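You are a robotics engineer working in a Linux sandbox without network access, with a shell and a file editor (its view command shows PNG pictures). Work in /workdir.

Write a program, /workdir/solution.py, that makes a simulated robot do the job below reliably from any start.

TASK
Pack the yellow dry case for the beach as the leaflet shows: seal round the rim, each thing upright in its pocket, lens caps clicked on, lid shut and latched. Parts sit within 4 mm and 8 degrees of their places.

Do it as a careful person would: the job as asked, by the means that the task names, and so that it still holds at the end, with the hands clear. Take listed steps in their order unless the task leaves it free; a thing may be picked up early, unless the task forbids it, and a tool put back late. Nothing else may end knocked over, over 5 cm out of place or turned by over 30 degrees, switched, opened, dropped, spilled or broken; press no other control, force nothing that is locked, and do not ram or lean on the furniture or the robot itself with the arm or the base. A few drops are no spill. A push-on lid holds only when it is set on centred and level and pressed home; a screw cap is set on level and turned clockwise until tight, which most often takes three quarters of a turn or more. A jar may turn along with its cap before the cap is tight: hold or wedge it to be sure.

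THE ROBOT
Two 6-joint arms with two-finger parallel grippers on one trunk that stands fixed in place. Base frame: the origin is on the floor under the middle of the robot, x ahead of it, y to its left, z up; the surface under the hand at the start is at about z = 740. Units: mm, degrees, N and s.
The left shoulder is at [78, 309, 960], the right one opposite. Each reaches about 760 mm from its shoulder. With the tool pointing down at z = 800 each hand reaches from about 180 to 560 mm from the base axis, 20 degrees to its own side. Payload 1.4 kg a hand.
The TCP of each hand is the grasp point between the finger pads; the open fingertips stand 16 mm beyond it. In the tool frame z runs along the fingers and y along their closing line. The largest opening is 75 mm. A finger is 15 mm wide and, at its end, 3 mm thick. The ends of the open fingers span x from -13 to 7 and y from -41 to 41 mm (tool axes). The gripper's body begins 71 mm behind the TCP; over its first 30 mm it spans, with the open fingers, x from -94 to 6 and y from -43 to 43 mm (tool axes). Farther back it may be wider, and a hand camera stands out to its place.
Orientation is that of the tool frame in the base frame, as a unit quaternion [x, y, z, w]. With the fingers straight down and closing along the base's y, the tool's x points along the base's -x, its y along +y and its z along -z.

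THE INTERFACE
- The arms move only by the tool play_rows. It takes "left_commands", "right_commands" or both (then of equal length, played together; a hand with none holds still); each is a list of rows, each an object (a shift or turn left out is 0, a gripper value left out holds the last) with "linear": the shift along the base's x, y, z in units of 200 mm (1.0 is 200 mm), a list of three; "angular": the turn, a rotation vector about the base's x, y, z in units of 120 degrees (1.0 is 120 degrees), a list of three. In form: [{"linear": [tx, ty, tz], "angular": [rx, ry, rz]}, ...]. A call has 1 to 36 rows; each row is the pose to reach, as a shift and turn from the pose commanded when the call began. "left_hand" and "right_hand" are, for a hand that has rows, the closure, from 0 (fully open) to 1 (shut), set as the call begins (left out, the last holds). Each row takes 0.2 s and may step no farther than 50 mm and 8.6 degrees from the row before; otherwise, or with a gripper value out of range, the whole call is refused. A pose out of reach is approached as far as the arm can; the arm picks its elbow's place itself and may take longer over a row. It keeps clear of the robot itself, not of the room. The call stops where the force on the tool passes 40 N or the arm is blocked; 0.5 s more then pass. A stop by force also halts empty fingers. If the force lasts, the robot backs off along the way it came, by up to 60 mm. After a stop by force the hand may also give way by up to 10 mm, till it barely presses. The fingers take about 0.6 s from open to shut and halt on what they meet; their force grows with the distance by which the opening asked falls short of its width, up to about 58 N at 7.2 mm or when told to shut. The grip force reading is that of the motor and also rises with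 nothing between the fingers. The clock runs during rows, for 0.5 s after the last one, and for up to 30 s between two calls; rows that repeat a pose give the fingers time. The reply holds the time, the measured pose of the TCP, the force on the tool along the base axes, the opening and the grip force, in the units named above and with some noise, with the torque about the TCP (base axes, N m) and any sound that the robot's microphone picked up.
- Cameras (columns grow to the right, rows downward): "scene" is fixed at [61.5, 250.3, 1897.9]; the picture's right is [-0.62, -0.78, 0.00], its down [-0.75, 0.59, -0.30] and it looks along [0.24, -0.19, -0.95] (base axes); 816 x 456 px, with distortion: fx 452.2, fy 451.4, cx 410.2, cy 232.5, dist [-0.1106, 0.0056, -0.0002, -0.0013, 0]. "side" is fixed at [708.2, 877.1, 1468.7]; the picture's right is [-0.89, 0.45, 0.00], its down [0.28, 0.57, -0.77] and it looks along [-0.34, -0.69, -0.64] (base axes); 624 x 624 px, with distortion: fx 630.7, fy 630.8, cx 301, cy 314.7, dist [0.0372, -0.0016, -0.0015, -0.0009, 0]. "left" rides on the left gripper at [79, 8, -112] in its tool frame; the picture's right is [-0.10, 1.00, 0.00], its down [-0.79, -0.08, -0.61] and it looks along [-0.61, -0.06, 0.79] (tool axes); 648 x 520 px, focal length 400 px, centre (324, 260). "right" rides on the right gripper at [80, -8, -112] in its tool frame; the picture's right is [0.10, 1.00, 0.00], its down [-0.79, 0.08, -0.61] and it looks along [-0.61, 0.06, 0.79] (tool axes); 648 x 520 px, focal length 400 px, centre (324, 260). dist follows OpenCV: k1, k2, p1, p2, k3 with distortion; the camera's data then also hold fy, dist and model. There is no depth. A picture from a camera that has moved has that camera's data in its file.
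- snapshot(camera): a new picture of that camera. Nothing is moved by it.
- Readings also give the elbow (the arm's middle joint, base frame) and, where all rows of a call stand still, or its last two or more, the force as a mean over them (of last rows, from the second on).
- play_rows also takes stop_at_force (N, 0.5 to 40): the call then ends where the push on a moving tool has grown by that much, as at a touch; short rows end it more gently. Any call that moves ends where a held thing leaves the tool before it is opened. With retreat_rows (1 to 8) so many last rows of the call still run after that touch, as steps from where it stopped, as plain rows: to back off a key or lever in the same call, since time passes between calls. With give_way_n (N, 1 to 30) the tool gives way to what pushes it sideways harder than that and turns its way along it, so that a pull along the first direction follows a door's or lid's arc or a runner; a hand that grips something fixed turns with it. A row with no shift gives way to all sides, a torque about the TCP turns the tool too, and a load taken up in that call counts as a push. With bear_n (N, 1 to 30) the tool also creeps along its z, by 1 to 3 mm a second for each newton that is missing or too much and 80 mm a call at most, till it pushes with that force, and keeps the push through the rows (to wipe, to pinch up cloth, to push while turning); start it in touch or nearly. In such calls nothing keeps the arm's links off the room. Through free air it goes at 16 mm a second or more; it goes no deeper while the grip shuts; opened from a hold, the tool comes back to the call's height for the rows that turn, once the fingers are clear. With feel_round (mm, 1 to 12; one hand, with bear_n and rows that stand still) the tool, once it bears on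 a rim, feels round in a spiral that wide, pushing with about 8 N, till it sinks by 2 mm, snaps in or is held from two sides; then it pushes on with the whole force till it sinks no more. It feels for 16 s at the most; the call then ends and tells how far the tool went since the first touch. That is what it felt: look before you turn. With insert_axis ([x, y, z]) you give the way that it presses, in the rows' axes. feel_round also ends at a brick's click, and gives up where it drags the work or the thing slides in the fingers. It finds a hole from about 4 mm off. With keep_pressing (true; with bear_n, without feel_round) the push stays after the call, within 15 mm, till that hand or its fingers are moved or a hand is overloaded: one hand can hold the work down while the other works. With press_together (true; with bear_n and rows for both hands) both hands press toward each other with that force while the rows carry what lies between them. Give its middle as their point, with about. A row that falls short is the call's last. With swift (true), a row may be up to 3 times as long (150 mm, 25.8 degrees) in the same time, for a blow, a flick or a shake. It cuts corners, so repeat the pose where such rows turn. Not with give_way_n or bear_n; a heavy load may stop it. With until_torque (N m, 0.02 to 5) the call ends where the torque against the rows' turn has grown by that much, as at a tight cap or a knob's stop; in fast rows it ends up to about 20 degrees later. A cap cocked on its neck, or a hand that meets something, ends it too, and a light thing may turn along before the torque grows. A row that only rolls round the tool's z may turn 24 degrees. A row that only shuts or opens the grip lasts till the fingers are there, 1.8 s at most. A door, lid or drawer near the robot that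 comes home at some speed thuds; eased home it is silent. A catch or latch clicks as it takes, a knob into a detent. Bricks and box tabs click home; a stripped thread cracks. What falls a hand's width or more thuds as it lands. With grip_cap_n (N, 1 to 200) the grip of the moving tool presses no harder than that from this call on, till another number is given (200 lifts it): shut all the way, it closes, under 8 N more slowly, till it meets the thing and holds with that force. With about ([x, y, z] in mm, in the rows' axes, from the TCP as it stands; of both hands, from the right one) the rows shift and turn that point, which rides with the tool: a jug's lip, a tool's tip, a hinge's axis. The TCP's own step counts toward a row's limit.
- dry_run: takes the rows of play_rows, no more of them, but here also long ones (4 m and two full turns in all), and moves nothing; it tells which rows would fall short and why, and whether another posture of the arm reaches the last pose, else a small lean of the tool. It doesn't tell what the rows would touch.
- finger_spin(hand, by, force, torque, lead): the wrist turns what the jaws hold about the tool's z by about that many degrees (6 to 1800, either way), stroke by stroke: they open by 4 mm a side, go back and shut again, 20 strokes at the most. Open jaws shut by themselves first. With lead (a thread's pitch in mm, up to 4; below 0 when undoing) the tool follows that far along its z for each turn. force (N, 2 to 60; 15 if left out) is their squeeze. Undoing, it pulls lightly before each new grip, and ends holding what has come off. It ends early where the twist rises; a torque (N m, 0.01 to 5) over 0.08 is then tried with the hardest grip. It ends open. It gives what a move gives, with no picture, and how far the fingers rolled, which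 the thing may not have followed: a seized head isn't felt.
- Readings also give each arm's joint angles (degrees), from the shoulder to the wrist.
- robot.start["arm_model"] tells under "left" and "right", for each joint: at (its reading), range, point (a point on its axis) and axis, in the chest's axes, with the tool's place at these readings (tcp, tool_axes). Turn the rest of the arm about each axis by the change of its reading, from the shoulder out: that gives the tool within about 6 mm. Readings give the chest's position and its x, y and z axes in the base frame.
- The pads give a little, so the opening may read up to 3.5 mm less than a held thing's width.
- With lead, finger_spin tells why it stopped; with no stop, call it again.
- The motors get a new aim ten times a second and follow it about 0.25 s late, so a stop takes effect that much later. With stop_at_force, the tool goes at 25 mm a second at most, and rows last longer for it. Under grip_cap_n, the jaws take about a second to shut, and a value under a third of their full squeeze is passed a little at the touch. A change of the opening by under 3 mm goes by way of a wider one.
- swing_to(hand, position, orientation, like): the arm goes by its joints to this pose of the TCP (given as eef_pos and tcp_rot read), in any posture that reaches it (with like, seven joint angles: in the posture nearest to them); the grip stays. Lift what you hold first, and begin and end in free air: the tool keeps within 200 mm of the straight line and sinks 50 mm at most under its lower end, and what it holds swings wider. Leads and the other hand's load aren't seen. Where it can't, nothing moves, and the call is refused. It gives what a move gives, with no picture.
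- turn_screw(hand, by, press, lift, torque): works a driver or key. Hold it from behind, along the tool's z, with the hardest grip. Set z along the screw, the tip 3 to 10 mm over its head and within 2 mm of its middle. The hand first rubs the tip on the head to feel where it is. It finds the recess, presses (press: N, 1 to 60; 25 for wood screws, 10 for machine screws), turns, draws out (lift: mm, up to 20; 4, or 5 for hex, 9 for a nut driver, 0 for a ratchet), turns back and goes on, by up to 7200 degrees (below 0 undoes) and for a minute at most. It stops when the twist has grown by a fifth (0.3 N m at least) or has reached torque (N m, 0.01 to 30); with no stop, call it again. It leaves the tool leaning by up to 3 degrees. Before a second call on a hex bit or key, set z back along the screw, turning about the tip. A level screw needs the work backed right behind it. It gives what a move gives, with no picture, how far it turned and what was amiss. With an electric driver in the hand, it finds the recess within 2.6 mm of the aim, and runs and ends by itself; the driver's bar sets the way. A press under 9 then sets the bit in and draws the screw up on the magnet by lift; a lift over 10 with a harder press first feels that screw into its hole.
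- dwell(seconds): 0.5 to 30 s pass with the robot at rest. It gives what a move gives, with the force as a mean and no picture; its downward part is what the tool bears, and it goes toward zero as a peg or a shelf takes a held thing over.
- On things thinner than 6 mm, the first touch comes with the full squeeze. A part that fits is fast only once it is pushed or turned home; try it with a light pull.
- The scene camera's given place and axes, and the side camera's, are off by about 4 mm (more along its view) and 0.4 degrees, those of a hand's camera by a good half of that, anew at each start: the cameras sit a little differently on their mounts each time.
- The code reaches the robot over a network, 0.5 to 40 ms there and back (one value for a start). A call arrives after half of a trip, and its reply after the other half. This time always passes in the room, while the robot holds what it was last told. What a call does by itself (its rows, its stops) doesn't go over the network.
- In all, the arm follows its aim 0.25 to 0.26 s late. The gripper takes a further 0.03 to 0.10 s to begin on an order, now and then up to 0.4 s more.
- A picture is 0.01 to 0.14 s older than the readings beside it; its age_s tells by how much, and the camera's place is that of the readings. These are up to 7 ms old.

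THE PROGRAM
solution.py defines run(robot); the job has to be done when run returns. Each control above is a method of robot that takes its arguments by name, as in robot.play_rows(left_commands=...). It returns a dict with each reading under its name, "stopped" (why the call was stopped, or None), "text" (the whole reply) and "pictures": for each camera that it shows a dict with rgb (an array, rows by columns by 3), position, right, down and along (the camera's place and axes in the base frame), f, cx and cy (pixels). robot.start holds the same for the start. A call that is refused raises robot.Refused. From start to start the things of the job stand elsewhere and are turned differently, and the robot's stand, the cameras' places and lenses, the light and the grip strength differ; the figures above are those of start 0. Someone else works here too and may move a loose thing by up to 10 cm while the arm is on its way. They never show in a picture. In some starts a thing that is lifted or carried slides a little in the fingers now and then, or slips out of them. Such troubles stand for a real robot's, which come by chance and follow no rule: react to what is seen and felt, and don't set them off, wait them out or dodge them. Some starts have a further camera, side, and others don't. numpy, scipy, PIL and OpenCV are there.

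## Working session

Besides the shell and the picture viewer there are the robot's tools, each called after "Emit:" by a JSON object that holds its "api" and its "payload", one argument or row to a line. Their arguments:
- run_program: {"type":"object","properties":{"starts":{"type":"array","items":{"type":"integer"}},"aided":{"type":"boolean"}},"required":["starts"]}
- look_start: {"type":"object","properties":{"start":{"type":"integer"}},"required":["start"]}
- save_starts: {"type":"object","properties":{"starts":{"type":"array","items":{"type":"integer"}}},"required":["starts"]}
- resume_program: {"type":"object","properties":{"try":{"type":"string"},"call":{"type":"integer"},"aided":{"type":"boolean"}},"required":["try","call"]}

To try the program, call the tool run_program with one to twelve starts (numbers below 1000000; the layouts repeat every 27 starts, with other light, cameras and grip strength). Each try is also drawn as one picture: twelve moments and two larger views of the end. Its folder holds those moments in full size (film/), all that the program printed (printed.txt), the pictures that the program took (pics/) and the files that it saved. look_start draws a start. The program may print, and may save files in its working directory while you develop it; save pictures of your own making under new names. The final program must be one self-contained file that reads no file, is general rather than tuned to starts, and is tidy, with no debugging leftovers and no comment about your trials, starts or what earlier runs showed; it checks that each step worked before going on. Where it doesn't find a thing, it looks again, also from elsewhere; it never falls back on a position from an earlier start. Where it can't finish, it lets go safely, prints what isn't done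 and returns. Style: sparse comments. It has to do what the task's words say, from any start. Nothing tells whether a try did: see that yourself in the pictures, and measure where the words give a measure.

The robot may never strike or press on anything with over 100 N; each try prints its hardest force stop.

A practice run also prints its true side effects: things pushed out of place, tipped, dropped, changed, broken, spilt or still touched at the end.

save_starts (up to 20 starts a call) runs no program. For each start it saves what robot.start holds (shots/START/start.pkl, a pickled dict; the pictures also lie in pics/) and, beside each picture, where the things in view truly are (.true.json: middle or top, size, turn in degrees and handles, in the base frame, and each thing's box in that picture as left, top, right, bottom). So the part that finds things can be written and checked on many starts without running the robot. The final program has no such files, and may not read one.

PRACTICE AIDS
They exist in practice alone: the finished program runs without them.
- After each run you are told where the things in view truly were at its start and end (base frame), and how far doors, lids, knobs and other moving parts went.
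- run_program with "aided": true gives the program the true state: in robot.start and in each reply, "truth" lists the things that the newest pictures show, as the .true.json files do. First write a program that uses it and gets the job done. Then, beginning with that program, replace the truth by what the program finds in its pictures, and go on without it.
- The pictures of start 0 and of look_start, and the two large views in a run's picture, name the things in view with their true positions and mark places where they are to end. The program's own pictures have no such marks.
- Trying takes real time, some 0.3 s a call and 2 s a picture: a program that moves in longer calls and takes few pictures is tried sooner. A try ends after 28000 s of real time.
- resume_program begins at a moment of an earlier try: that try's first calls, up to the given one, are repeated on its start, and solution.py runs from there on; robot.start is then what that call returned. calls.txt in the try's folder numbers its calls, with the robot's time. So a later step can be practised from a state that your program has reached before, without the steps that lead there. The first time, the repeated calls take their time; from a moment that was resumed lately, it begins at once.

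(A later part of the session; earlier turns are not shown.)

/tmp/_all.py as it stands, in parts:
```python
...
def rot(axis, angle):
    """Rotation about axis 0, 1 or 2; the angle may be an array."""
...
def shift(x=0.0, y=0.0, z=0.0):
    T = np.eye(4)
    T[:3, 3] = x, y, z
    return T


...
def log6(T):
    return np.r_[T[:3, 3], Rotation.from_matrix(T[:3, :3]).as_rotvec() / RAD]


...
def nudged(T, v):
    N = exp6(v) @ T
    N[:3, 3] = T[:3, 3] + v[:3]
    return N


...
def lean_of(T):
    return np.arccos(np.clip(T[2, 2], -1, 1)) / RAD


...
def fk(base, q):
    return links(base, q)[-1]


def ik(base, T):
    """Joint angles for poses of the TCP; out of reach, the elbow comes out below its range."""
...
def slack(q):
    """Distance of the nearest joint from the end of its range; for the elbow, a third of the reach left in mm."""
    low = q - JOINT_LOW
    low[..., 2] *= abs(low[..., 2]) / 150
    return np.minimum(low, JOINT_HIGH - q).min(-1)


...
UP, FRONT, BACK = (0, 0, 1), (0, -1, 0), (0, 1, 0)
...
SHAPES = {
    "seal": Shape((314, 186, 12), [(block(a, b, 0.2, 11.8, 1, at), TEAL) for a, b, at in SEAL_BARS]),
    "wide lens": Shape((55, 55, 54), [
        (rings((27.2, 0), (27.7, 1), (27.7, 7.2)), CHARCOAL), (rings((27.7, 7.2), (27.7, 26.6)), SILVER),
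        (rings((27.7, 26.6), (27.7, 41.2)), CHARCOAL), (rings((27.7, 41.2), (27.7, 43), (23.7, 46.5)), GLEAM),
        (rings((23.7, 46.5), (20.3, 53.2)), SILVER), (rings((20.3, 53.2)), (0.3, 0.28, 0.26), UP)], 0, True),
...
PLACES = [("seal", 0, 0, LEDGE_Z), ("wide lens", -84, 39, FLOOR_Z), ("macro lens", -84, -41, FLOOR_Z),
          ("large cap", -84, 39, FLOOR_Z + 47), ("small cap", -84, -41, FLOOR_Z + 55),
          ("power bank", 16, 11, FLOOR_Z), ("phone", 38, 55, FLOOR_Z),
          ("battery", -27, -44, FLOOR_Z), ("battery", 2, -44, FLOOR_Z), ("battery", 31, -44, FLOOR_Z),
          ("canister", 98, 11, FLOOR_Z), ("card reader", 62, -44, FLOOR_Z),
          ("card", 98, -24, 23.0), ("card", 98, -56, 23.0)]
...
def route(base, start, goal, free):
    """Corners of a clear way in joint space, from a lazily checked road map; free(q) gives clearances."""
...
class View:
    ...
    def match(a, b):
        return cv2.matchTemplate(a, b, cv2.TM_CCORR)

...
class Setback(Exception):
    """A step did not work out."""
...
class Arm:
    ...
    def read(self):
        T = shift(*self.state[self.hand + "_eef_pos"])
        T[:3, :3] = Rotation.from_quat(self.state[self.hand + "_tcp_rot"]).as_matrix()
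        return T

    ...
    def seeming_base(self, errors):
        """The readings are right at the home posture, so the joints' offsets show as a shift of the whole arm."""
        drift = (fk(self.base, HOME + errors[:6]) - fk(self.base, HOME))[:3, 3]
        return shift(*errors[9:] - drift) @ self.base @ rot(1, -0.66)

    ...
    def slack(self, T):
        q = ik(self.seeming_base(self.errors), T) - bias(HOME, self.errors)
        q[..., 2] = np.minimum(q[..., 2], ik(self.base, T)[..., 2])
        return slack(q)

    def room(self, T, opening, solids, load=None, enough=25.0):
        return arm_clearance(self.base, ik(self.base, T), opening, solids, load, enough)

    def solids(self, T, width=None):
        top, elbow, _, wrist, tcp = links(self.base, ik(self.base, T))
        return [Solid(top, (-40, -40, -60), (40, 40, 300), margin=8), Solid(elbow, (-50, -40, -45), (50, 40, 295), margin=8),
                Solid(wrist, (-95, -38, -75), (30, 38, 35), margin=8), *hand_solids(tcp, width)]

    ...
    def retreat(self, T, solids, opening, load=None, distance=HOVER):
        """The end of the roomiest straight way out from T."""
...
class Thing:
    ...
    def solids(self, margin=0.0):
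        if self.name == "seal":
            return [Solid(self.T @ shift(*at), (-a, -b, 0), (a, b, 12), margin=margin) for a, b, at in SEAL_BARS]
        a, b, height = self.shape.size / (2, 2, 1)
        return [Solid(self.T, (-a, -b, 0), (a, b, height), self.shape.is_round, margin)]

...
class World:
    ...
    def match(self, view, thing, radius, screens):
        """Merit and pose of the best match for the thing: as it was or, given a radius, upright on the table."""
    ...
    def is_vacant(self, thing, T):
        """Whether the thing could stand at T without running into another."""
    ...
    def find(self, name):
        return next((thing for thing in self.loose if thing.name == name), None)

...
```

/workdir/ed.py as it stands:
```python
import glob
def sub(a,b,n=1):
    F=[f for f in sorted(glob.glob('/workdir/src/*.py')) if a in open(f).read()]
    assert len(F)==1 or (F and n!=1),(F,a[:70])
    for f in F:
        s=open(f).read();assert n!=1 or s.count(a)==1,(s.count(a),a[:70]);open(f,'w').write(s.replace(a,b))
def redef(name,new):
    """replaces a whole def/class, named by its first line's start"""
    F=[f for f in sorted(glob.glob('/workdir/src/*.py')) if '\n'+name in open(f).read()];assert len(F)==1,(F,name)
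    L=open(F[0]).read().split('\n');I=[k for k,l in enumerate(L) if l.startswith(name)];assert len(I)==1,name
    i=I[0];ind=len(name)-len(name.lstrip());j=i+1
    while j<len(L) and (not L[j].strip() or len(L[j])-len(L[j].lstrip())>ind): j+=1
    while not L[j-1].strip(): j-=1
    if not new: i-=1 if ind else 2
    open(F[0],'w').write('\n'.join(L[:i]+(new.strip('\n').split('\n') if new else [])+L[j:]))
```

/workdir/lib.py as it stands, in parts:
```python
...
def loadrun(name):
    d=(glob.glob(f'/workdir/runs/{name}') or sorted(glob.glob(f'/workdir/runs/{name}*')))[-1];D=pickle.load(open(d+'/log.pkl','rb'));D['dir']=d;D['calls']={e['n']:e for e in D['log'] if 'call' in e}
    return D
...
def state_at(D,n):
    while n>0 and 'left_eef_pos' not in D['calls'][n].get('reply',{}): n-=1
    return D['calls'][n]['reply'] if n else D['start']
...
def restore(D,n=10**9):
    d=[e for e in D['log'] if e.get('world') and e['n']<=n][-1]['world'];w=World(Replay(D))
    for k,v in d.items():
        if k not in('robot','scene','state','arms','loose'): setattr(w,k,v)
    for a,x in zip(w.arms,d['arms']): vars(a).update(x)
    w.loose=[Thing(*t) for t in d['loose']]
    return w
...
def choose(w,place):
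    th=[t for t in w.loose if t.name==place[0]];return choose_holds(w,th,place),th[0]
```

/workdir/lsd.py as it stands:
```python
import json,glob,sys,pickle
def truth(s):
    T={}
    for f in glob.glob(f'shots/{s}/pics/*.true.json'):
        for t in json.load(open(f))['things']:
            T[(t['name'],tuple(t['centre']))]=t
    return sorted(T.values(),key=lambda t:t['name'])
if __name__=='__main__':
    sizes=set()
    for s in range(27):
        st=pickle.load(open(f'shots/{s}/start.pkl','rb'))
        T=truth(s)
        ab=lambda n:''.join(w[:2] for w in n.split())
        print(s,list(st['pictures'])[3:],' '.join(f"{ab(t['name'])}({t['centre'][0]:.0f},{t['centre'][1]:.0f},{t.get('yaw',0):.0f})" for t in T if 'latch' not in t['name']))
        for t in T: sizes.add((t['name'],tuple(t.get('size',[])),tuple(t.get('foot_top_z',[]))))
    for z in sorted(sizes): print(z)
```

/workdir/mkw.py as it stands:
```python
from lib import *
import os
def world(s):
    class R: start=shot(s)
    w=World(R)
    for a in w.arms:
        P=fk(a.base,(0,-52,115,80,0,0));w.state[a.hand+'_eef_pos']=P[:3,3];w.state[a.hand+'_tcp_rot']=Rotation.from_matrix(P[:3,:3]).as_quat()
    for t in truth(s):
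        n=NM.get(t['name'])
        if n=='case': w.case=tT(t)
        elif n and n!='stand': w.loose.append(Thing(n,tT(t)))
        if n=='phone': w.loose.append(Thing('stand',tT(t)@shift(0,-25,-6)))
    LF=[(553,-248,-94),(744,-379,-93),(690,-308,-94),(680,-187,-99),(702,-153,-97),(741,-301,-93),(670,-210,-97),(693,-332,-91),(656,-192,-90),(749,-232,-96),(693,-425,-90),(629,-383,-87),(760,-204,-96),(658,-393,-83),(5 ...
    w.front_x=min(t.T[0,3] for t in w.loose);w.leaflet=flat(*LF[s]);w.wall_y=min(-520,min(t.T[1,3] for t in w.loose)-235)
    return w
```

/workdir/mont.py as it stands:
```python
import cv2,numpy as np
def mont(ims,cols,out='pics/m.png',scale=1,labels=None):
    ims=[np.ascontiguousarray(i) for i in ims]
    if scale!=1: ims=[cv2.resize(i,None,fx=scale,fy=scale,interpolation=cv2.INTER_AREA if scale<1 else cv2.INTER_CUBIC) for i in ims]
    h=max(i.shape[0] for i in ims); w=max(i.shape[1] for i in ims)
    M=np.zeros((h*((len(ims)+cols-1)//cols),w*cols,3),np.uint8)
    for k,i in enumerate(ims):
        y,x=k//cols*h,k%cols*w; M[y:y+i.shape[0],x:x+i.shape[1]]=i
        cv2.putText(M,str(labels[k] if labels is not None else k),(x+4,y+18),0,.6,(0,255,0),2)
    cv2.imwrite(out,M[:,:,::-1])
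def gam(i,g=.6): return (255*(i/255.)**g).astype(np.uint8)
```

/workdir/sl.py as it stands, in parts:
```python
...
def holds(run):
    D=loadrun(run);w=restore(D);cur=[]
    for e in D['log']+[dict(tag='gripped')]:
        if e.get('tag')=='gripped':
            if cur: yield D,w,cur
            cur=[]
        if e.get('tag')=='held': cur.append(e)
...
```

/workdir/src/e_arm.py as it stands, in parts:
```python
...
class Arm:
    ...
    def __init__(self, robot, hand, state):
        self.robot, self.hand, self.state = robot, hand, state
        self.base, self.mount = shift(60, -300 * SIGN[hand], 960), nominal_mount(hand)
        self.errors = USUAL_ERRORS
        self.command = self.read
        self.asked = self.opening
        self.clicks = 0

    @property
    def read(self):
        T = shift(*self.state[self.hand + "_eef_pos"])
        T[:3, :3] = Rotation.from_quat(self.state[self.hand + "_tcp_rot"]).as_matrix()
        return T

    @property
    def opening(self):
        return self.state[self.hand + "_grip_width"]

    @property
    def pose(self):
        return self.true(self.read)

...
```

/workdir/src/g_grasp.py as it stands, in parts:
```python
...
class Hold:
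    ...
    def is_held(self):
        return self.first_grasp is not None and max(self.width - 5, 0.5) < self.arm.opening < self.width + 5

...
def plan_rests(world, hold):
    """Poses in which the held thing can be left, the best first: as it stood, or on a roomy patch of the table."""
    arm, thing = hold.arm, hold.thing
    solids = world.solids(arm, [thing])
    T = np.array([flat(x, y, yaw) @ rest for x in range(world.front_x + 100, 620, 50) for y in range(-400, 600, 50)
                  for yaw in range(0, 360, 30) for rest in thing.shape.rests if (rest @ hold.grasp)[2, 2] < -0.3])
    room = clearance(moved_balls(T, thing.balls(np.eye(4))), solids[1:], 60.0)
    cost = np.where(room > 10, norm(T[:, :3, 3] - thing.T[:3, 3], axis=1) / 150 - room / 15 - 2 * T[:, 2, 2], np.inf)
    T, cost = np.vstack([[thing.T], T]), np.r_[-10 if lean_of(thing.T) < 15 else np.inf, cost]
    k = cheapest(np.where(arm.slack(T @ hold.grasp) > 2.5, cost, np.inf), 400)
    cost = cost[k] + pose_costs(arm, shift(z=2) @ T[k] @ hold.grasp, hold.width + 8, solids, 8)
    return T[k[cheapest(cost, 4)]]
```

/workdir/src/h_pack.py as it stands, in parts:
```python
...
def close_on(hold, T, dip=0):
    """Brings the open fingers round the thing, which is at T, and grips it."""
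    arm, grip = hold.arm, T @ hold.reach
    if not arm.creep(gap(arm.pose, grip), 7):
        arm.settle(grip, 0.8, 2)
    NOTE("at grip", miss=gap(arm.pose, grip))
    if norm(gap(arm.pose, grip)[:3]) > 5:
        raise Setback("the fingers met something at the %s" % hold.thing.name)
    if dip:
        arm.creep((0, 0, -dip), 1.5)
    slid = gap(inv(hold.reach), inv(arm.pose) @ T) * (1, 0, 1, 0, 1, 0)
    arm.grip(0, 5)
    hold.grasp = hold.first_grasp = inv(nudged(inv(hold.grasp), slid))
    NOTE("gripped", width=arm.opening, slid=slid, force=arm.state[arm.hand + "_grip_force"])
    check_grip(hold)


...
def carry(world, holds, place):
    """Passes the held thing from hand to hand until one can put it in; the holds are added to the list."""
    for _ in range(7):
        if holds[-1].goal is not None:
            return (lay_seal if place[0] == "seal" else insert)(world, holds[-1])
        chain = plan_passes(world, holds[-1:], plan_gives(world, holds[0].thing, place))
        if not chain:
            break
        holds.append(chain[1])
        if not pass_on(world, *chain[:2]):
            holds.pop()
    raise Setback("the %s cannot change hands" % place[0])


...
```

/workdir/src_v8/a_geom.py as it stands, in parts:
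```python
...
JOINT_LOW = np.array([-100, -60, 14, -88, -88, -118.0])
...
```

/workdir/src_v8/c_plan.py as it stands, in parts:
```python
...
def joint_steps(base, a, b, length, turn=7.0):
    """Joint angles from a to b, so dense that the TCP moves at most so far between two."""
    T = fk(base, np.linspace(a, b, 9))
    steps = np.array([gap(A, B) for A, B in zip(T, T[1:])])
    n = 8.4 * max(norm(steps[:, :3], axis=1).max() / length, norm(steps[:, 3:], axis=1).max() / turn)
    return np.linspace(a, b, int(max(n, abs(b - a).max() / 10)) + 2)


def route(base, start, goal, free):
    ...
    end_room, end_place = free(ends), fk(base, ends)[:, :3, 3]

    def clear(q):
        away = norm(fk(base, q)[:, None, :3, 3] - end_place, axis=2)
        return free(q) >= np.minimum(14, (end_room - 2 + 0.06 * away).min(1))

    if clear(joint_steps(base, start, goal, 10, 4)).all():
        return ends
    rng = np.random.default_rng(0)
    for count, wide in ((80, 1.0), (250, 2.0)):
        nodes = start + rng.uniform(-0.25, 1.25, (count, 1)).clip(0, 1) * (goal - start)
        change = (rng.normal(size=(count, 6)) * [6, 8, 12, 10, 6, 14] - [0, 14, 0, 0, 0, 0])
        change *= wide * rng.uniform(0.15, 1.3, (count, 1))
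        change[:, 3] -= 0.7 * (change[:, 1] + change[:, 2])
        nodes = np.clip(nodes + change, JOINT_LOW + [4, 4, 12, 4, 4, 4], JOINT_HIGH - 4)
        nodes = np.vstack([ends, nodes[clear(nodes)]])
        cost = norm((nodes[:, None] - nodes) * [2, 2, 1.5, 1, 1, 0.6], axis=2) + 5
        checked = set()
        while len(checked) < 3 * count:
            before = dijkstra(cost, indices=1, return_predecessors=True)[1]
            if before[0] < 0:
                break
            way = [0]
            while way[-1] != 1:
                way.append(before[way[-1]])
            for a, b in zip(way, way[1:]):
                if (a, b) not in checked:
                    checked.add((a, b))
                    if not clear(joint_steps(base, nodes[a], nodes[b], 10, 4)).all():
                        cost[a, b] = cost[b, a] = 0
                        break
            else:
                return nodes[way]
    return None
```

View /tmp/m.png

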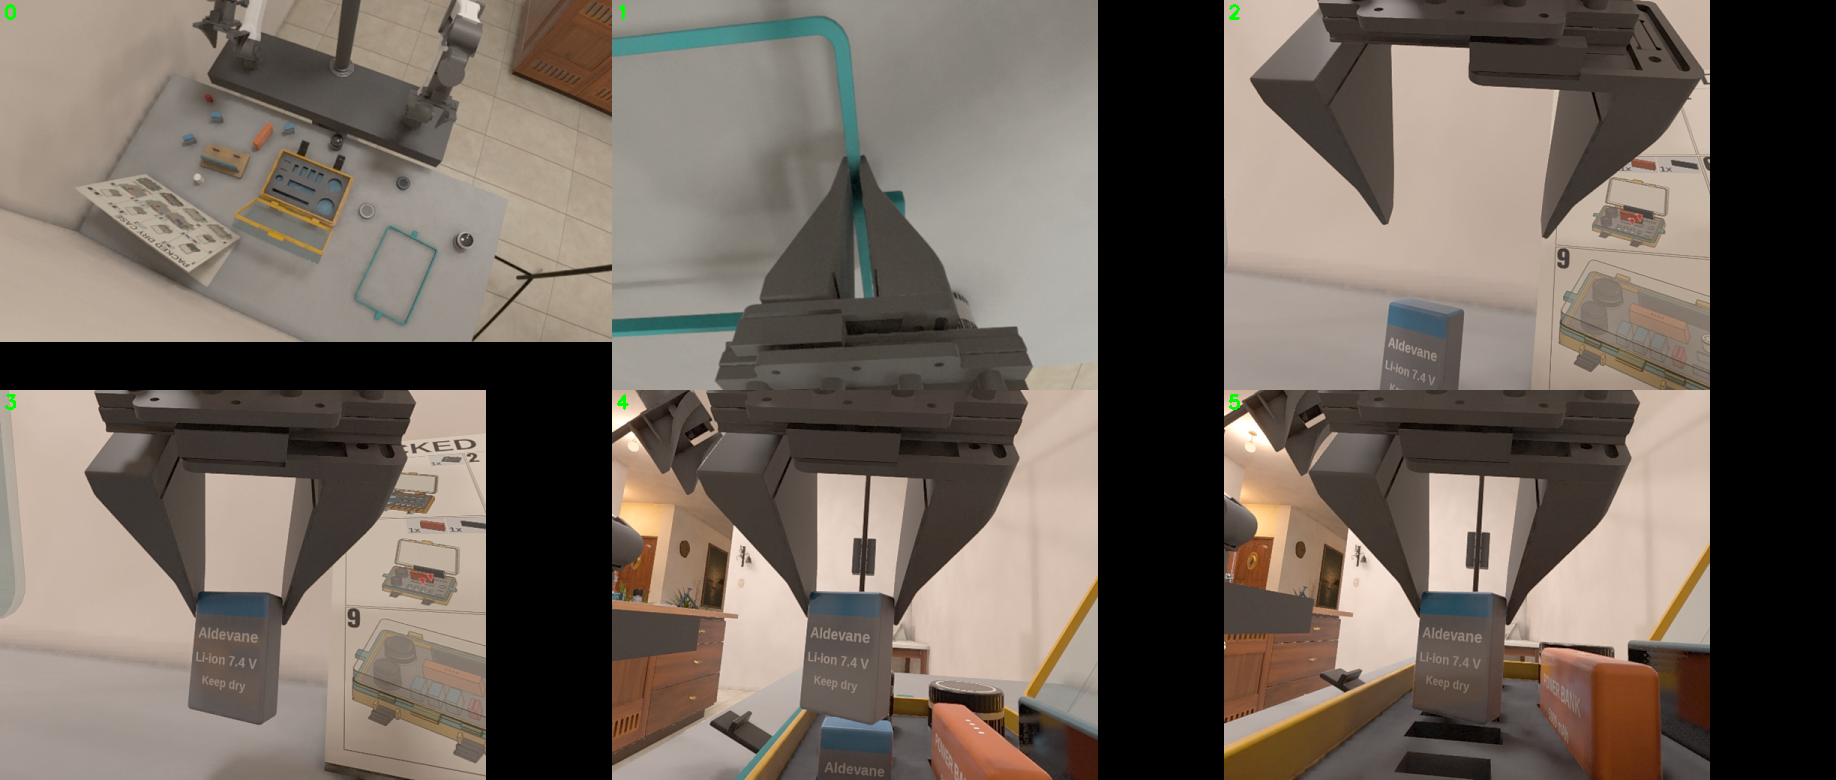

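```bash
cd /workdir && export OMP_NUM_THREADS=1 && cat > /tmp/a.py <<'E'
from lib import *
import re,collections
W=collections.defaultdict(list)
for d in sorted(glob.glob('runs/03*')+glob.glob('runs/02[789]*')):
    try: L=open(d+'/o.txt').read().split('\n')
    except Exception: continue
    for l in L:
        m=re.match(r'\d+ plan name=(.*) hand',l)
        if m: nm=m[1]
        m=re.match(r'\d+ gripped width=(\S+)',l)
        if m: W[nm].append(round(float(m[1])*2)/2)
for k,v in W.items(): print(k,SHAPES[k].size,sorted(collections.Counter(v).items()))
D=loadrun('036_start176');w=restore(D,112);w.state.update(state_at(D,114))
ch,th=choose(w,PLACES[0]);h=ch[0];a=h.arm;print(log6(th.T),h.cost,log6(h.grasp),log6(h.goal))
w.state.update(state_at(D,100))
place=inv(w.case)@h.goal@shift(z=2);S=w.solids(a,[th])
for rise in range(8,50,8):
    T=shift(z=rise)@w.case@place@h.grasp;print(rise,a.room(T,6,S,h.load),a.slack(T),ik(a.base,T))
print(ik(a.base,a.pose),a.room(a.pose,6,S,h.load))
q=joint_steps(a.base,ik(a.base,a.pose),ik(a.base,T),30);print(a.room(fk(a.base,q),6,S,h.load))
E
python3 - < /tmp/a.py | head -40; sed -n 1,94p src/c_plan.py | grep -n "JOINT_\|def " 
```

```text
seal [314. 186.  12.] [(0.0, 3), (5.0, 66), (5.5, 6)]
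wide lens [55. 55. 54.] [(53.5, 18), (54.0, 41)]
macro lens [47. 47. 62.] [(45.5, 19), (46.0, 41), (48.5, 1)]
large cap [55. 55. 13.] [(53.0, 11), (53.5, 32), (54.0, 15)]
small cap [47. 47. 13.] [(0.0, 6), (45.0, 7), (45.5, 31), (46.0, 20)]
power bank [94. 21. 58.] [(20.5, 64), (21.0, 1), (57.5, 1)]
phone [132.   9.  66.] [(8.0, 1), (8.5, 80), (9.0, 4), (65.5, 5)]
battery [18. 36. 52.] [(0.0, 3), (17.0, 71), (17.5, 26), (35.0, 70), (35.5, 6), (39.0, 1), (40.5, 1)]
canister [24. 24. 46.] [(0.0, 3), (22.0, 1), (22.5, 56), (23.0, 3)]
card reader [13. 26. 46.] [(12.0, 51), (25.0, 7)]
card [24.   2.2 32. ] [(0.0, 4), (0.5, 6), (1.0, 114), (1.5, 2), (31.0, 1)]
[570. 450. 740.   0.   0.   0.] 0.8625881099359729 [-132.9   -27.04   20.96  124.72 -124.72    5.45] [390.49  48.75 789.2   -0.    -0.   -90.37]
8 [6.] 36.18884900035312 [-18.1   33.98  99.01  51.77  -1.52 -17.67]
16 [13.54] 34.668830308012474 [-18.1   33.15  98.33  53.29  -1.52 -17.67]
24 [20.23] 33.13285036564303 [-18.1   32.36  97.58  54.83  -1.52 -17.67]
32 [24.46] 31.58145536309366 [-18.1   31.61  96.78  56.38  -1.52 -17.67]
40 [25.] 30.015090940951495 [-18.1   30.9   95.92  57.95  -1.52 -17.67]
48 [25.] 28.4340947276648 [-18.1   30.23  95.    59.53  -1.52 -17.67]
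[ 26.44  38.09  96.94  47.9   -3.99 -58.47] [25.]
[25.   25.   25.   25.   -1.25  2.12  0.62  0.11  2.12 -1.42 -0.69  4.49 21.18 25.  ]
11:def finger_points():
27:def hand_balls(opening):
32:def arm_balls(base, q, opening):
43:def moved_balls(T, B):
53:    def __init__(self, T, low, high, is_round=False, margin=0.0):
58:    def distance(self, P):
68:def clearance(balls, solids, enough=25.0):
84:def arm_clearance(base, q, opening, solids, load=None, enough=25.0):
```

```bash
cd /workdir && export OMP_NUM_THREADS=1 && cat > /tmp/a.py <<'E'
from lib import *
D=loadrun('036_start176');w=restore(D,112);w.state.update(state_at(D,114))
ch,th=choose(w,PLACES[0]);h=ch[0];a=h.arm
w.state.update(state_at(D,100))
place=inv(w.case)@h.goal@shift(z=2);S=w.solids(a,[th]);base=a.seeming_base(a.errors)
for rise in (20,24,32,48):
    T=shift(z=rise)@w.case@place@h.grasp;N=[]
    def free(q):
        r=a.room(fk(base,q),5.3,S,h.load);N.append((len(q),int((r>=14).sum())));return r
    t=time.time();way=route(base,ik(base,a.pose),ik(base,T),free);print(rise,way,len(N),[n for n in N if n[0] in(80,250)][:4],time.time()-t)
for s in S:
    q=joint_steps(a.base,ik(a.base,a.pose),ik(a.base,T),30);r=a.room(fk(a.base,q),6,[s],h.load).min()
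    if r<14: print(r,s.T[:3,3],vars(s).get('half'))
print([e['why'] for e in D['log'] if e.get('tag')=='SETBACK'][:4])
E
python3 - < /tmp/a.py | head -40; awk '$1>=100 && $1<=145' runs/036_start176/o.txt | grep -v "TEXT head pan[^|]*$" | cut -c1-150 | head -20
```

```text
20 None 994 [(80, 40), (250, 163)] 4.584970951080322
24 None 994 [(80, 40), (250, 164)] 4.5653722286224365
32 None 994 [(80, 42), (250, 166)] 4.613430500030518
48 [[ 26.6   38.88  96.72  47.94  -3.68 -58.33]
 [ 20.02  21.84  83.07  63.23  -5.11 -62.25]
 [ -9.36  18.16  86.75  58.8   -9.41 -33.34]
 [-18.34  26.78  97.8   61.8   -1.21 -18.34]
 [-17.88  30.86  95.13  59.41  -1.7  -17.43]] 990 [(80, 45), (250, 172)] 4.34959864616394
12.177709610299125 [492.49  48.09 777.  ] [100.   6.  17.]
12.457989001779229 [474.49  48.21 765.6 ] [129.    2.   25.6]
12.457989001779213 [391.3  175.74 765.6 ] [ 2.  86.  25.6]
-1.4163347253897127 [578.93  47.54 852.46] [134.  91.   2.]
-1.2462926184510437 [562.4  180.55 863.32] [ 2.  87.5 20.5]
4.3333178658671345 [513.96  47.96 787.16] [130.5   2.   20.5]
['no clear way for the left arm', 'no clear way for the left arm', 'no clear way for the left arm', 'no clear way for the left arm']
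100 held name=seal kept=0.82 slid=0.82 d=[1.4 0. 0.5 -0.2 -0.3 0.3] wide=[1.3 0.6 -0.3] q=0.82/176
100 SETBACK why=no clear way for the left arm
112 ck 
114 plan name=seal hand=left cost=0.9 passes=0 tilt=5
116 spot name=seal radius=0 merit=1.39 q=0.82/294
120 at grip miss=[-0.5 -0.4 -0.4 0. -0.2 -0.1]
121 gripped width=5.1 slid=[0.6 0. -0.1 0. -0. 0. ] force=52.5
124 held name=seal kept=0.82 slid=0.82 d=[0.5 0. 0.3 -0.1 -0.4 0.3] wide=[0.5 0.3 -0.4] q=0.82/178
124 SETBACK why=no clear way for the left arm
136 ck 
138 plan name=seal hand=left cost=0.9 passes=0 tilt=10
140 spot name=seal radius=0 merit=1.44 q=0.89/253
142 at grip miss=[-0.3 -0.4 -0.6 -0.2 -0. 0.1]
143 gripped width=5.1 slid=[0.6 -0. 0.7 0. -0. -0. ] force=51.7
```

```bash
cd /workdir && export OMP_NUM_THREADS=1 && cat > /tmp/e.py <<'E'
from ed import *
sub('''    rng = np.random.default_rng(0)
    for count, wide in ((80, 1.0), (250, 2.0)):
''','''    rng = np.random.default_rng(int(abs(100 * ends).sum()))
    raised = ik(base, np.vstack([shift(z=rise) @ fk(base, ends) for rise in (40, 90, 150)]))
    for count, wide in ((80, 1.0), (150, 2.0), (300, 2.8)):
''')
sub('''        nodes = np.clip(nodes + change, JOINT_LOW''','''        nodes = np.clip(np.vstack([nodes + change, raised]), JOINT_LOW''')
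sub('''                        cost[a, b] = cost[b, a] = 0
''','''                        # Other ways through these corners are likely to be blocked too.
                        cost[[a, b]] *= 1.04
                        cost[:, [a, b]] *= 1.04
                        cost[a, b] = cost[b, a] = 0
''')
E
python3 - < /tmp/e.py; grep -n "def ik" -A22 src/a_geom.py; cat feas.py | head -30
```

```text
115:def ik(base, T):
116-    """Joint angles for poses of the TCP; out of reach, the elbow comes out below its range."""
117-    T = inv(base) @ T
118-    x, z = T[..., :3, 0], T[..., :3, 2]
119-    w = T[..., :3, 3] + T[..., :3, :3] @ WRIST
120-    az = np.arctan2(w[..., 1], w[..., 0])
121-    c, s = np.cos(az), np.sin(az)
122-    pitch = np.arctan2(z[..., 0] * c + z[..., 1] * s, z[..., 2]) % (2 * np.pi)
123-    side = np.arcsin(np.clip(z[..., 1] * c - z[..., 0] * s, -1, 1))
124-    r = np.hypot(w[..., 0], w[..., 1]) - SHOULDER_OUT - WRIST_LINK * np.sin(pitch)
125-    h = w[..., 2] - WRIST_LINK * np.cos(pitch)
126-    bend = (r * r + h * h - UPPER_ARM ** 2 - FOREARM ** 2) / (2 * UPPER_ARM * FOREARM)
127-    e = np.arccos(np.clip(bend, -1, 1)) - np.maximum(bend - 1, 0)
128-    lean = np.arctan2(r, h) - np.arctan2(FOREARM * np.sin(e), UPPER_ARM + FOREARM * np.cos(e))
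129-    e = e + ELBOW_KINK * RAD
130-    x0 = np.stack([np.cos(pitch) * c, np.cos(pitch) * s, -np.sin(pitch)], -1)
131-    spin = np.arctan2((np.cross(x0, x) * z).sum(-1), (x0 * x).sum(-1))
132-    return np.stack([az, lean, e, pitch - lean - e, side, spin], -1) / RAD
133-
134-
135-def slack(q):
136-    """Distance of the nearest joint from the end of its range; for the elbow, a third of the reach left in mm."""
137-    low = q - JOINT_LOW
from mkw import *
for s in map(int,sys.argv[1:]) if sys.argv[1:] else range(27):
    w=world(s);out=[]
    for place in PLACES:
        name=place[0]
        if w.find(name) is None: w.filled.append(place);continue
        t=time.time();ch,th=choose(w,place);t=time.time()-t
        if not ch: out.append(name+' NONE')
        else:
            th=ch[0].thing
            if len(ch)>1 or ch[-1].cost>6:
                out.append(f"{'LID '*bool(ch[0].lid_plan)}{name[:6]} c={ch[-1].cost:.0f} t={t:.0f} skew={norm(gap(ch[0].reach,ch[0].grasp)[3:]):.0f} "+' '.join(f"{h.arm.hand[0]}{180-lean_of(h.grasp):.0f}/{h.width:.0f}" for h in ch))
        w.loose.remove(th);w.filled.append(place)
    if out: print(s,' | '.join(out),flush=True)
```

```bash
cd /workdir && export OMP_NUM_THREADS=1 && cat > /tmp/e.py <<'E'
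from ed import *
sub('''    hold.grasp = hold.first_grasp = inv(nudged(inv(hold.grasp), slid))''','''    hold.grasp = hold.first_grasp = inv(nudged(inv(hold.reach if hold.is_askew else hold.grasp), slid))''')
sub('''    @property
    def load(self):''','''    @property
    def is_askew(self):
        return self.arm.opening > self.width + 1

    @property
    def load(self):''')
sub('''max(self.width - 5, 0.5) < self.arm.opening < self.width + 5''','''max(self.width - 5, 0.3) < self.arm.opening < self.width + 7''')
sub('''    for _ in range(7):
        if holds[-1].goal is not None:''','''    for _ in range(7):
        if holds[-1].is_askew:
            raise Setback("the %s sits askew in the fingers" % place[0])
        if holds[-1].goal is not None:''')
sub('''-10 if lean_of(thing.T) < 15 else np.inf''','''-10 if lean_of(thing.T) < 15 and not hold.is_askew else np.inf''')
E
grep -h "gripped width=0\.[1-7]" runs/0[23]*/o.txt | cut -c1-100; grep -B8 -A8 "gripped width=48\.[3-7]" runs/0[23]*/o.txt | grep -v "TEXT head pan[^|]*$" | cut -c1-160
cat > rt.py <<'E'
from mkw import *
rng=np.random.default_rng(int(sys.argv[1]));ts=[]
for s in range(27):
  for k in range(4):
    w=world(s);th=w.find('seal');T0=th.T
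    for _ in range(200):
        d=rng.normal(size=2);d*=rng.uniform(40,100)/norm(d);T=shift(*d)@T0@rot(2,rng.uniform(-12,12))
        if w.is_vacant(th,T): break
    th.T=T;ch,_=choose(w,PLACES[0])
    if not ch: print(s,'NOPLAN',log6(T)[[0,1,5]],flush=True);continue
    h=ch[0];a=h.arm;S=w.solids(a,[th]);base=a.seeming_base(a.errors)
    A=a.retreat(shift(z=6)@T@h.reach,S,6,h.load,35);m=h.goal@shift(z=2)@h.grasp
    B=shift(z=max(range(8,50,4),key=lambda r:min(a.room(shift(z=r)@m,6,S,h.load)[0],16)+10*min(a.slack(shift(z=r)@m),3)))@m
    t=time.time();way=route(base,ik(base,A),ik(base,B),lambda q:a.room(fk(base,q),5.3,S,h.load));ts.append(time.time()-t)
    if way is None or h.cost>8: print(s,'NOWAY'*(way is None),log6(T)[[0,1,5]],round(h.cost,1),flush=True)
print(np.percentile(ts,[50,90,100]))
E
python3 - < /tmp/a.py | head -24 | cut -c1-100 | grep -v "^ \["; (python3 - 1 < rt.py > /tmp/r1 2>&1 &  python3 - 2 < rt.py > /tmp/r2 2>&1; wait; tail -n 20 /tmp/r1 /tmp/r2)
```

```text
405 gripped width=0.7 slid=[1.4 0. 0.9 -0. 0.1 -0. ] force=55.9
648 gripped width=0.7 slid=[-0.3 0. -0.4 0. -0.1 -0. ] force=60.0
510 gripped width=0.7 slid=[-0. 0. -0.6 -0. 0. -0. ] force=57.2
406 gripped width=0.7 slid=[0.1 -0. -0.1 0. 0. 0. ] force=55.4
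435 gripped width=0.7 slid=[-0.1 0. -0. 0. -0. 0. ] force=55.8
417 gripped width=0.7 slid=[-0.5 0. -0.3 -0. -0.2 0. ] force=55.9
444 gripped width=0.7 slid=[1.2 -0. -0.3 0. 0.1 -0. ] force=55.9
510 gripped width=0.7 slid=[-0.8 0. -0.9 -0. 0.1 -0. ] force=60.1
runs/027_start26/o.txt-115 spot name=macro lens radius=0 merit=1.15 q=0.60/87
runs/027_start26/o.txt-117 changes at=[] odds=[]
runs/027_start26/o.txt-120 spot name=macro lens radius=125 merit=1.59 q=0.77/55
runs/027_start26/o.txt-120 guess name=macro lens merits=[166.6 166.5 165.8 132.6 131.1]
runs/027_start26/o.txt-122 fallen name=macro lens merits=[346.4 346.3 316.1 216.2 229.1] at=[685.7 181. 770. ] up=[0. -0. 1.] bedded=True
runs/027_start26/o.txt-125 plan name=macro lens hand=left cost=17.5 passes=0 tilt=40
runs/027_start26/o.txt-127 spot name=macro lens radius=0 merit=1.65 q=0.80/96
runs/027_start26/o.txt-131 at grip miss=[-0.8 0.2 0.6 -0.1 -0.1 -0.2]
runs/027_start26/o.txt:132 gripped width=48.5 slid=[0.3 0. -0.8 -0. 0.1 0. ] force=57.6
runs/027_start26/o.txt-135 held name=macro lens kept=0.78 slid=0.81 d=[0.3 -0.5 2.6 -0.1 -0.2 0. ] wide=[0.7 2.9 4.5] q=0.78/88
runs/027_start26/o.txt-138 held name=macro lens kept=0.55 slid=0.41 d=[-0.3 -1.1 3.9 -0.5 0.1 -0. ] wide=[5.9 5.5 -3.3] q=0.65/180
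runs/027_start26/o.txt-138 case d=[0.8 -1. 2.1 -0.2 0. -0.4] q=0.78/189
runs/027_start26/o.txt-140 held name=macro lens kept=0.64 slid=0.41 d=[-0.5 -1.3 4.2 -0.7 0.2 -0.1] wide=[8.8 4. 0.7] q=0.66/270
runs/027_start26/o.txt-140 case d=[0.2 0.1 1.6 -0.1 -0.1 -0.1] q=0.83/193
runs/027_start26/o.txt-141 over off=[-0.6 -0. 2.7 0. -0.1 0.2] lead=[-0.6 2.4 -2.6 0.2 -0.6 -0.3]
runs/027_start26/o.txt-142 down feels=False off=[-1.6 -0.1 -2.6 -0.1 0.8 -0. ] lead=[-0.8 2.4 -6.8 -0.7 -0.3 -0. ]
runs/027_start26/o.txt-146 over off=[0.3 0.6 3.3 -0.1 -0.4 0. ] lead=[-2.1 2.6 -2.9 -0. -0.7 -0.1]
20 [[ 26.6   38.88  96.72  47.94  -3.68 -58.33]
24 [[ 26.6   38.88  96.72  47.94  -3.68 -58.33]
32 [[ 26.6   38.88  96.72  47.94  -3.68 -58.33]
48 [[ 26.6   38.88  96.72  47.94  -3.68 -58.33]
12.177709610299125 [492.49  48.09 777.  ] [100.   6.  17.]
12.457989001779229 [474.49  48.21 765.6 ] [129.    2.   25.6]
12.457989001779213 [391.3  175.74 765.6 ] [ 2.  86.  25.6]
-1.4163347253897127 [578.93  47.54 852.46] [134.  91.   2.]
-1.2462926184510437 [562.4  180.55 863.32] [ 2.  87.5 20.5]
4.3333178658671345 [513.96  47.96 787.16] [130.5   2.   20.5]
['no clear way for the left arm', 'no clear way for the left arm', 'no clear way for the left arm', 
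==> /tmp/r1 <==
2 NOWAY [673.98 307.24   2.39] 0.9
18 NOWAY [539.72 230.14  95.5 ] 2.6
[0.77 2.21 3.41]

==> /tmp/r2 <==
18 NOWAY [500.94 278.98  91.1 ] 1.3
[0.85 2.05 3.52]
```

```bash
cd /workdir && export OMP_NUM_THREADS=1 && python3 - < /tmp/e.py && cat > /tmp/e.py <<'E'
from ed import *
sub('''    raised = ik(base, np.vstack([shift(z=rise) @ fk(base, ends) for rise in (40, 90, 150)]))
''','')
sub('''        nodes = np.clip(np.vstack([nodes + change, raised]), JOINT_LOW''','''        shifts = np.vstack([np.outer((40, 90, 150), UP), rng.uniform((-120, -120, 0), (120, 120, 70), (count // 10, 3))])
        beside = ik(base, np.vstack([shift(*d) @ fk(base, ends) for d in shifts]))
        nodes = np.clip(np.vstack([nodes + change, beside]), JOINT_LOW''')
E
python3 - < /tmp/e.py; sed -i 's/^for s in range(27):/for s in map(int,sys.argv[2:]) if sys.argv[2:] else range(27):/; s/round(h.cost,1),flush/round(h.cost,1),a.room(A,6,S,h.load),flush/' rt.py;  (python3 - 1 2 2 2 18 18 18 18 18 14 14 < rt.py > /tmp/r1 2>&1 &  python3 - 1 < rt.py > /tmp/r2 2>&1; wait; tail -n 20 /tmp/r1 /tmp/r2)
```

```text
==> /tmp/r1 <==
2 NOWAY [689.04 279.92  10.54] 1.2 [11.51]
18 NOWAY [490.87 233.3   95.85] 2.6 [-2.7]
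[2.78 6.48 9.58]

==> /tmp/r2 <==
18 NOWAY [539.72 230.14  95.5 ] 2.6 [-1.63]
[1.03 3.37 6.78]
```

```bash
cd /workdir && ls && wc -l src/*.py dev/*.py && cat g.sh && cat final.py
```

```text
armerr.py
bench.py
bshow.py
cal.py
case.pkl
casedim.py
cmds.py
dev
dims.py
dm.py
ed.py
faces.py
fb.py
fc.py
fd.py
fd.sh
feas.py
ff.py
ff2.py
ff3.py
final.py
fitcase.py
fs.py
g.sh
hf.py
idb.py
ih.py
ih2.py
ih3.py
ins.py
jam.py
jam2.py
je.py
kal.py
kal2.py
kb.py
lag.py
lay.py
lib.py
lib6.py
lsd.py
lt.py
m.py
mk.py
mk2.py
mkw.py
mont.py
ov.py
pics
pm.py
res.py
rt.py
runs
se.py
shots
sk.py
sk2.py
sk3.py
sl.py
solution.py
sq.py
src
src_v1
src_v2
src_v3
src_v4
src_v5
src_v6
src_v7
src_v8
start0
sv.py
sv0.txt
sv1.txt
t.py
t2.py
tj.py
tp.py
tr.py
tt.py
wl.py
   139 src/a_geom.py
   147 src/b_shapes.py
   157 src/c_plan.py
   496 src/d_vision.py
   194 src/e_arm.py
   609 src/f_world.py
   323 src/g_grasp.py
   528 src/h_pack.py
   196 src/i_close.py
    34 dev/e1.py
    26 dev/e2.py
    26 dev/e3.py
     6 dev/e4.py
    12 dev/e5.py
    21 dev/e6.py
    10 dev/e7.py
    15 dev/e8.py
    27 dev/fault.py
    40 dev/kin0.py
    29 dev/mv0.py
    47 dev/rec.py
    12 dev/skip.py
    55 dev/vis0.py
  3149 total
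#!/bin/bash
# g.sh RUN : the unusual lines of each start
for d in /workdir/runs/$1*; do echo "== $(basename $d)"; awk '
/ plan /{ if(p!="" && ($1-n>33 || odd)) print p" ["$1-n"]" buf; p=$0; n=$1; buf=""; odd=($0~/passes=[1-9]|name=tab/); next}
/SETBACK|SLID|SKIP|moved|elsewhere|REFUSED|Error|latch angle|found/ || (/TEXT/ && !/heard: (snap|click)$/ && !/TEXT head pan[^|]*$/){ if(p=="") print; else {buf=buf"\n    "substr($0,1,130); odd=1}}
/cpu/{print p buf; print}' $d/o.txt | cut -c1-150; done
import glob,re,ast,builtins,sys
s=''.join(open(f).read() for f in sorted(glob.glob('/workdir/src/*.py')))
s=re.sub(r'^ *NOTE\(.*\n','',s,flags=re.M);t=ast.parse(s)
open(sys.argv[1],'w').write(s)
loads={n.id for n in ast.walk(t) if isinstance(n,ast.Name) and isinstance(n.ctx,ast.Load)}|{n.attr for n in ast.walk(t) if isinstance(n,ast.Attribute) and isinstance(n.ctx,ast.Load)}
defs={n.id for n in ast.walk(t) if isinstance(n,ast.Name) and isinstance(n.ctx,ast.Store)}|{n.name for n in ast.walk(t) if isinstance(n,(ast.FunctionDef,ast.ClassDef))}|{(a.asname or a.name) for n in ast.walk(t) if isinstance(n,(ast.Import,ast.ImportFrom)) for a in n.names}|{n.arg for n in ast.walk(t) if isinstance(n,ast.arg)}|{n.name for n in ast.walk(t) if isinstance(n,ast.ExceptHandler) and n.name}
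print('unused',(defs|{n.attr for n in ast.walk(t) if isinstance(n,ast.Attribute) and isinstance(n.ctx,ast.Store)})-loads)
print('undefined',{n.id for n in ast.walk(t) if isinstance(n,ast.Name)}-defs-set(dir(builtins)))
for f in ast.walk(t):
    if isinstance(f,ast.FunctionDef):
        L={n.id for n in ast.walk(f) if isinstance(n,ast.Name) and isinstance(n.ctx,ast.Load)}
        S={n.id for n in ast.walk(f) if isinstance(n,ast.Name) and isinstance(n.ctx,ast.Store)}|{a.arg for a in f.args.args}
        if S-L-{'_'}: print(f.name,S-L-{'_'})
print(len(s.split('\n')),'lines; over 120:',sum(len(l)>120 for l in s.split('\n')))
```

```bash
cd /workdir && cat dev/rec.py dev/fault.py
```

```text
import pickle as _pk, time as _tm, traceback as _tb, sys as _sys, copy as _cp
np.set_printoptions(precision=1,suppress=True,linewidth=250)
_NM={'wide lens':'wide lens','macro lens':'macro lens','large lens cap':'large cap','small lens cap':'small cap','orange power bank':'power bank','spare phone':'phone','spare battery':'battery','silica gel canister':'canister','pocket card reader':'card reader','camera card':'card','case seal':'seal','dry case':'case','slotted block':'stand'}
def _tT(t): return flat(*t['centre'][:2],t['yaw'],t['foot_top_z'][0])
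LIMIT=2400
class Rec:
    """records calls"""
    def __init__(s,robot):
        s._r=robot; s.start=robot.start; s.Refused=robot.Refused; s.log=[]; s.t0=_tm.time(); s.n=0; s.out=open('o.txt','w')
    def __getattr__(s,name):
        def f(**k):
            s.n+=1
            if _tm.time()-s.t0>LIMIT: raise RuntimeError('dev time limit')
            try: r=getattr(s._r,name)(**k)
            except s.Refused as e: s.log.append(dict(n=s.n,call=name,args=k,refused=str(e))); print(s.n,'REFUSED',e,file=s.out); raise
            s.log.append(dict(n=s.n,call=name,args=k,reply={a:(b if a!='pictures' else {c:{x:y for x,y in p.items() if x!='rgb'} for c,p in b.items()}) for a,b in r.items()}))
            ex=[x for x in r['text'].split('\n') if not x.startswith(('left_','right_','chest','t:','taken','stops so far','head pan')) and 'joints allow' not in x]
            if ex and name!='snapshot': print(s.n,'TEXT',' | '.join(ex)[:260],file=s.out,flush=True)
            return r
        return f
def NOTE(tag,fit=None,world=None,**k):
    e=dict(n=REC.n,tag=tag,**k);s=' '.join(f'{a}={str(b).replace("np.float64","")}' for a,b in k.items())
    if fit:
        s+=f' q={fit.quality:.2f}/{fit.count}';e['T']=fit.sources[0][1]@fit.T;e['eye']=fit.sources[0][0].T
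        e['marks']=[(x.uv.astype(np.float32),*np.float32(x.measure(3))) for x in fit.sights(fit.step)]
    if world:
        w=_cp.copy(world);w.robot=w.scene=w.state=None
        e['world']=_cp.deepcopy(dict(vars(w),arms=[{a:b for a,b in vars(x).items() if a not in('robot','state')} for x in w.arms],loose=[(t.name,t.T) for t in w.loose]))
    REC.log.append(e);print(REC.n,tag,' '.join(s.split()).replace('[ ','['),file=REC.out,flush=True)
def restore(robot,d):
    w=World(robot)
    for k,v in d.items():
        if k not in('robot','scene','state','arms','loose'): setattr(w,k,v)
    for a,x in zip(w.arms,d['arms']): vars(a).update(x)
    w.loose=[Thing(*t) for t in d['loose']]
    return w
_run=globals().get('run')
def run(robot):
    global REC
    REC=Rec(robot); t=_tm.process_time()
    try: globals().get('main',_run)(REC)
    except Exception: _tb.print_exc(limit=-4,file=_sys.stdout);_tb.print_exc(limit=-4,file=REC.out)
    finally: print(REC.n,'cpu',round(_tm.process_time()-t),file=REC.out,flush=True);_pk.dump(dict(start=robot.start,log=REC.log),open('log.pkl','wb'))
def _sb(s,why): Exception.__init__(s,why); NOTE("SETBACK",why=why)
Setback.__init__=_sb

# dev only: lets chosen things fall while they are carried
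_travel=Arm.travel;_play=Arm.play;FAULT=dict(arm=None,todo=False)
def travel(self,T,solids,opening=None,load=None,pace=40):
    if load is not None and FAULT['todo']: FAULT.update(arm=self,todo=False)
    return _travel(self,T,solids,opening,load,pace)
def play(self,aims,opening=None,**o):
    if FAULT['arm'] is not self: return _play(self,aims,opening,**o)
    FAULT['arm']=None;k=int(RNG.uniform(0,.95)*len(aims));NOTE('FAULT',k=k,of=len(aims))
    if k: _play(self,aims[:k])
    _play(self,(aims[k:k+3]+aims[-1:]*3)[:3],self.opening+4);_play(self,[self.command]*3,0)
    return 'the held thing left the tool'
Arm.travel,Arm.play=travel,play
def finish(world):
    global RNG
    RNG=np.random.default_rng(int(abs(world.robot.start['left_eef_pos'][0])*100)+SEED)
    pick=RNG.choice(14,NFAULT,replace=False,p=np.array(WEIGHT)/sum(WEIGHT))
    for k,place in enumerate(PLACES[:max(pick)+1]):
        if place not in world.filled:
            FAULT['todo']=k in pick
            try: pack(world, place)
            except Setback as t:
                NOTE("SKIP",why=str(t)); print("SKIP",t)
                if 'lens' in place[0]: return
_lp=World.likely_places
World.likely_places=lambda s,t:itertools.islice(_lp(s,t),5 if t.is_sure else 99)
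SEED,NFAULT,WEIGHT=0,4,[1,1.5,1.5,1.2,1.2,2,2,1,.5,.5,1.5,1.5,1,.5]
```

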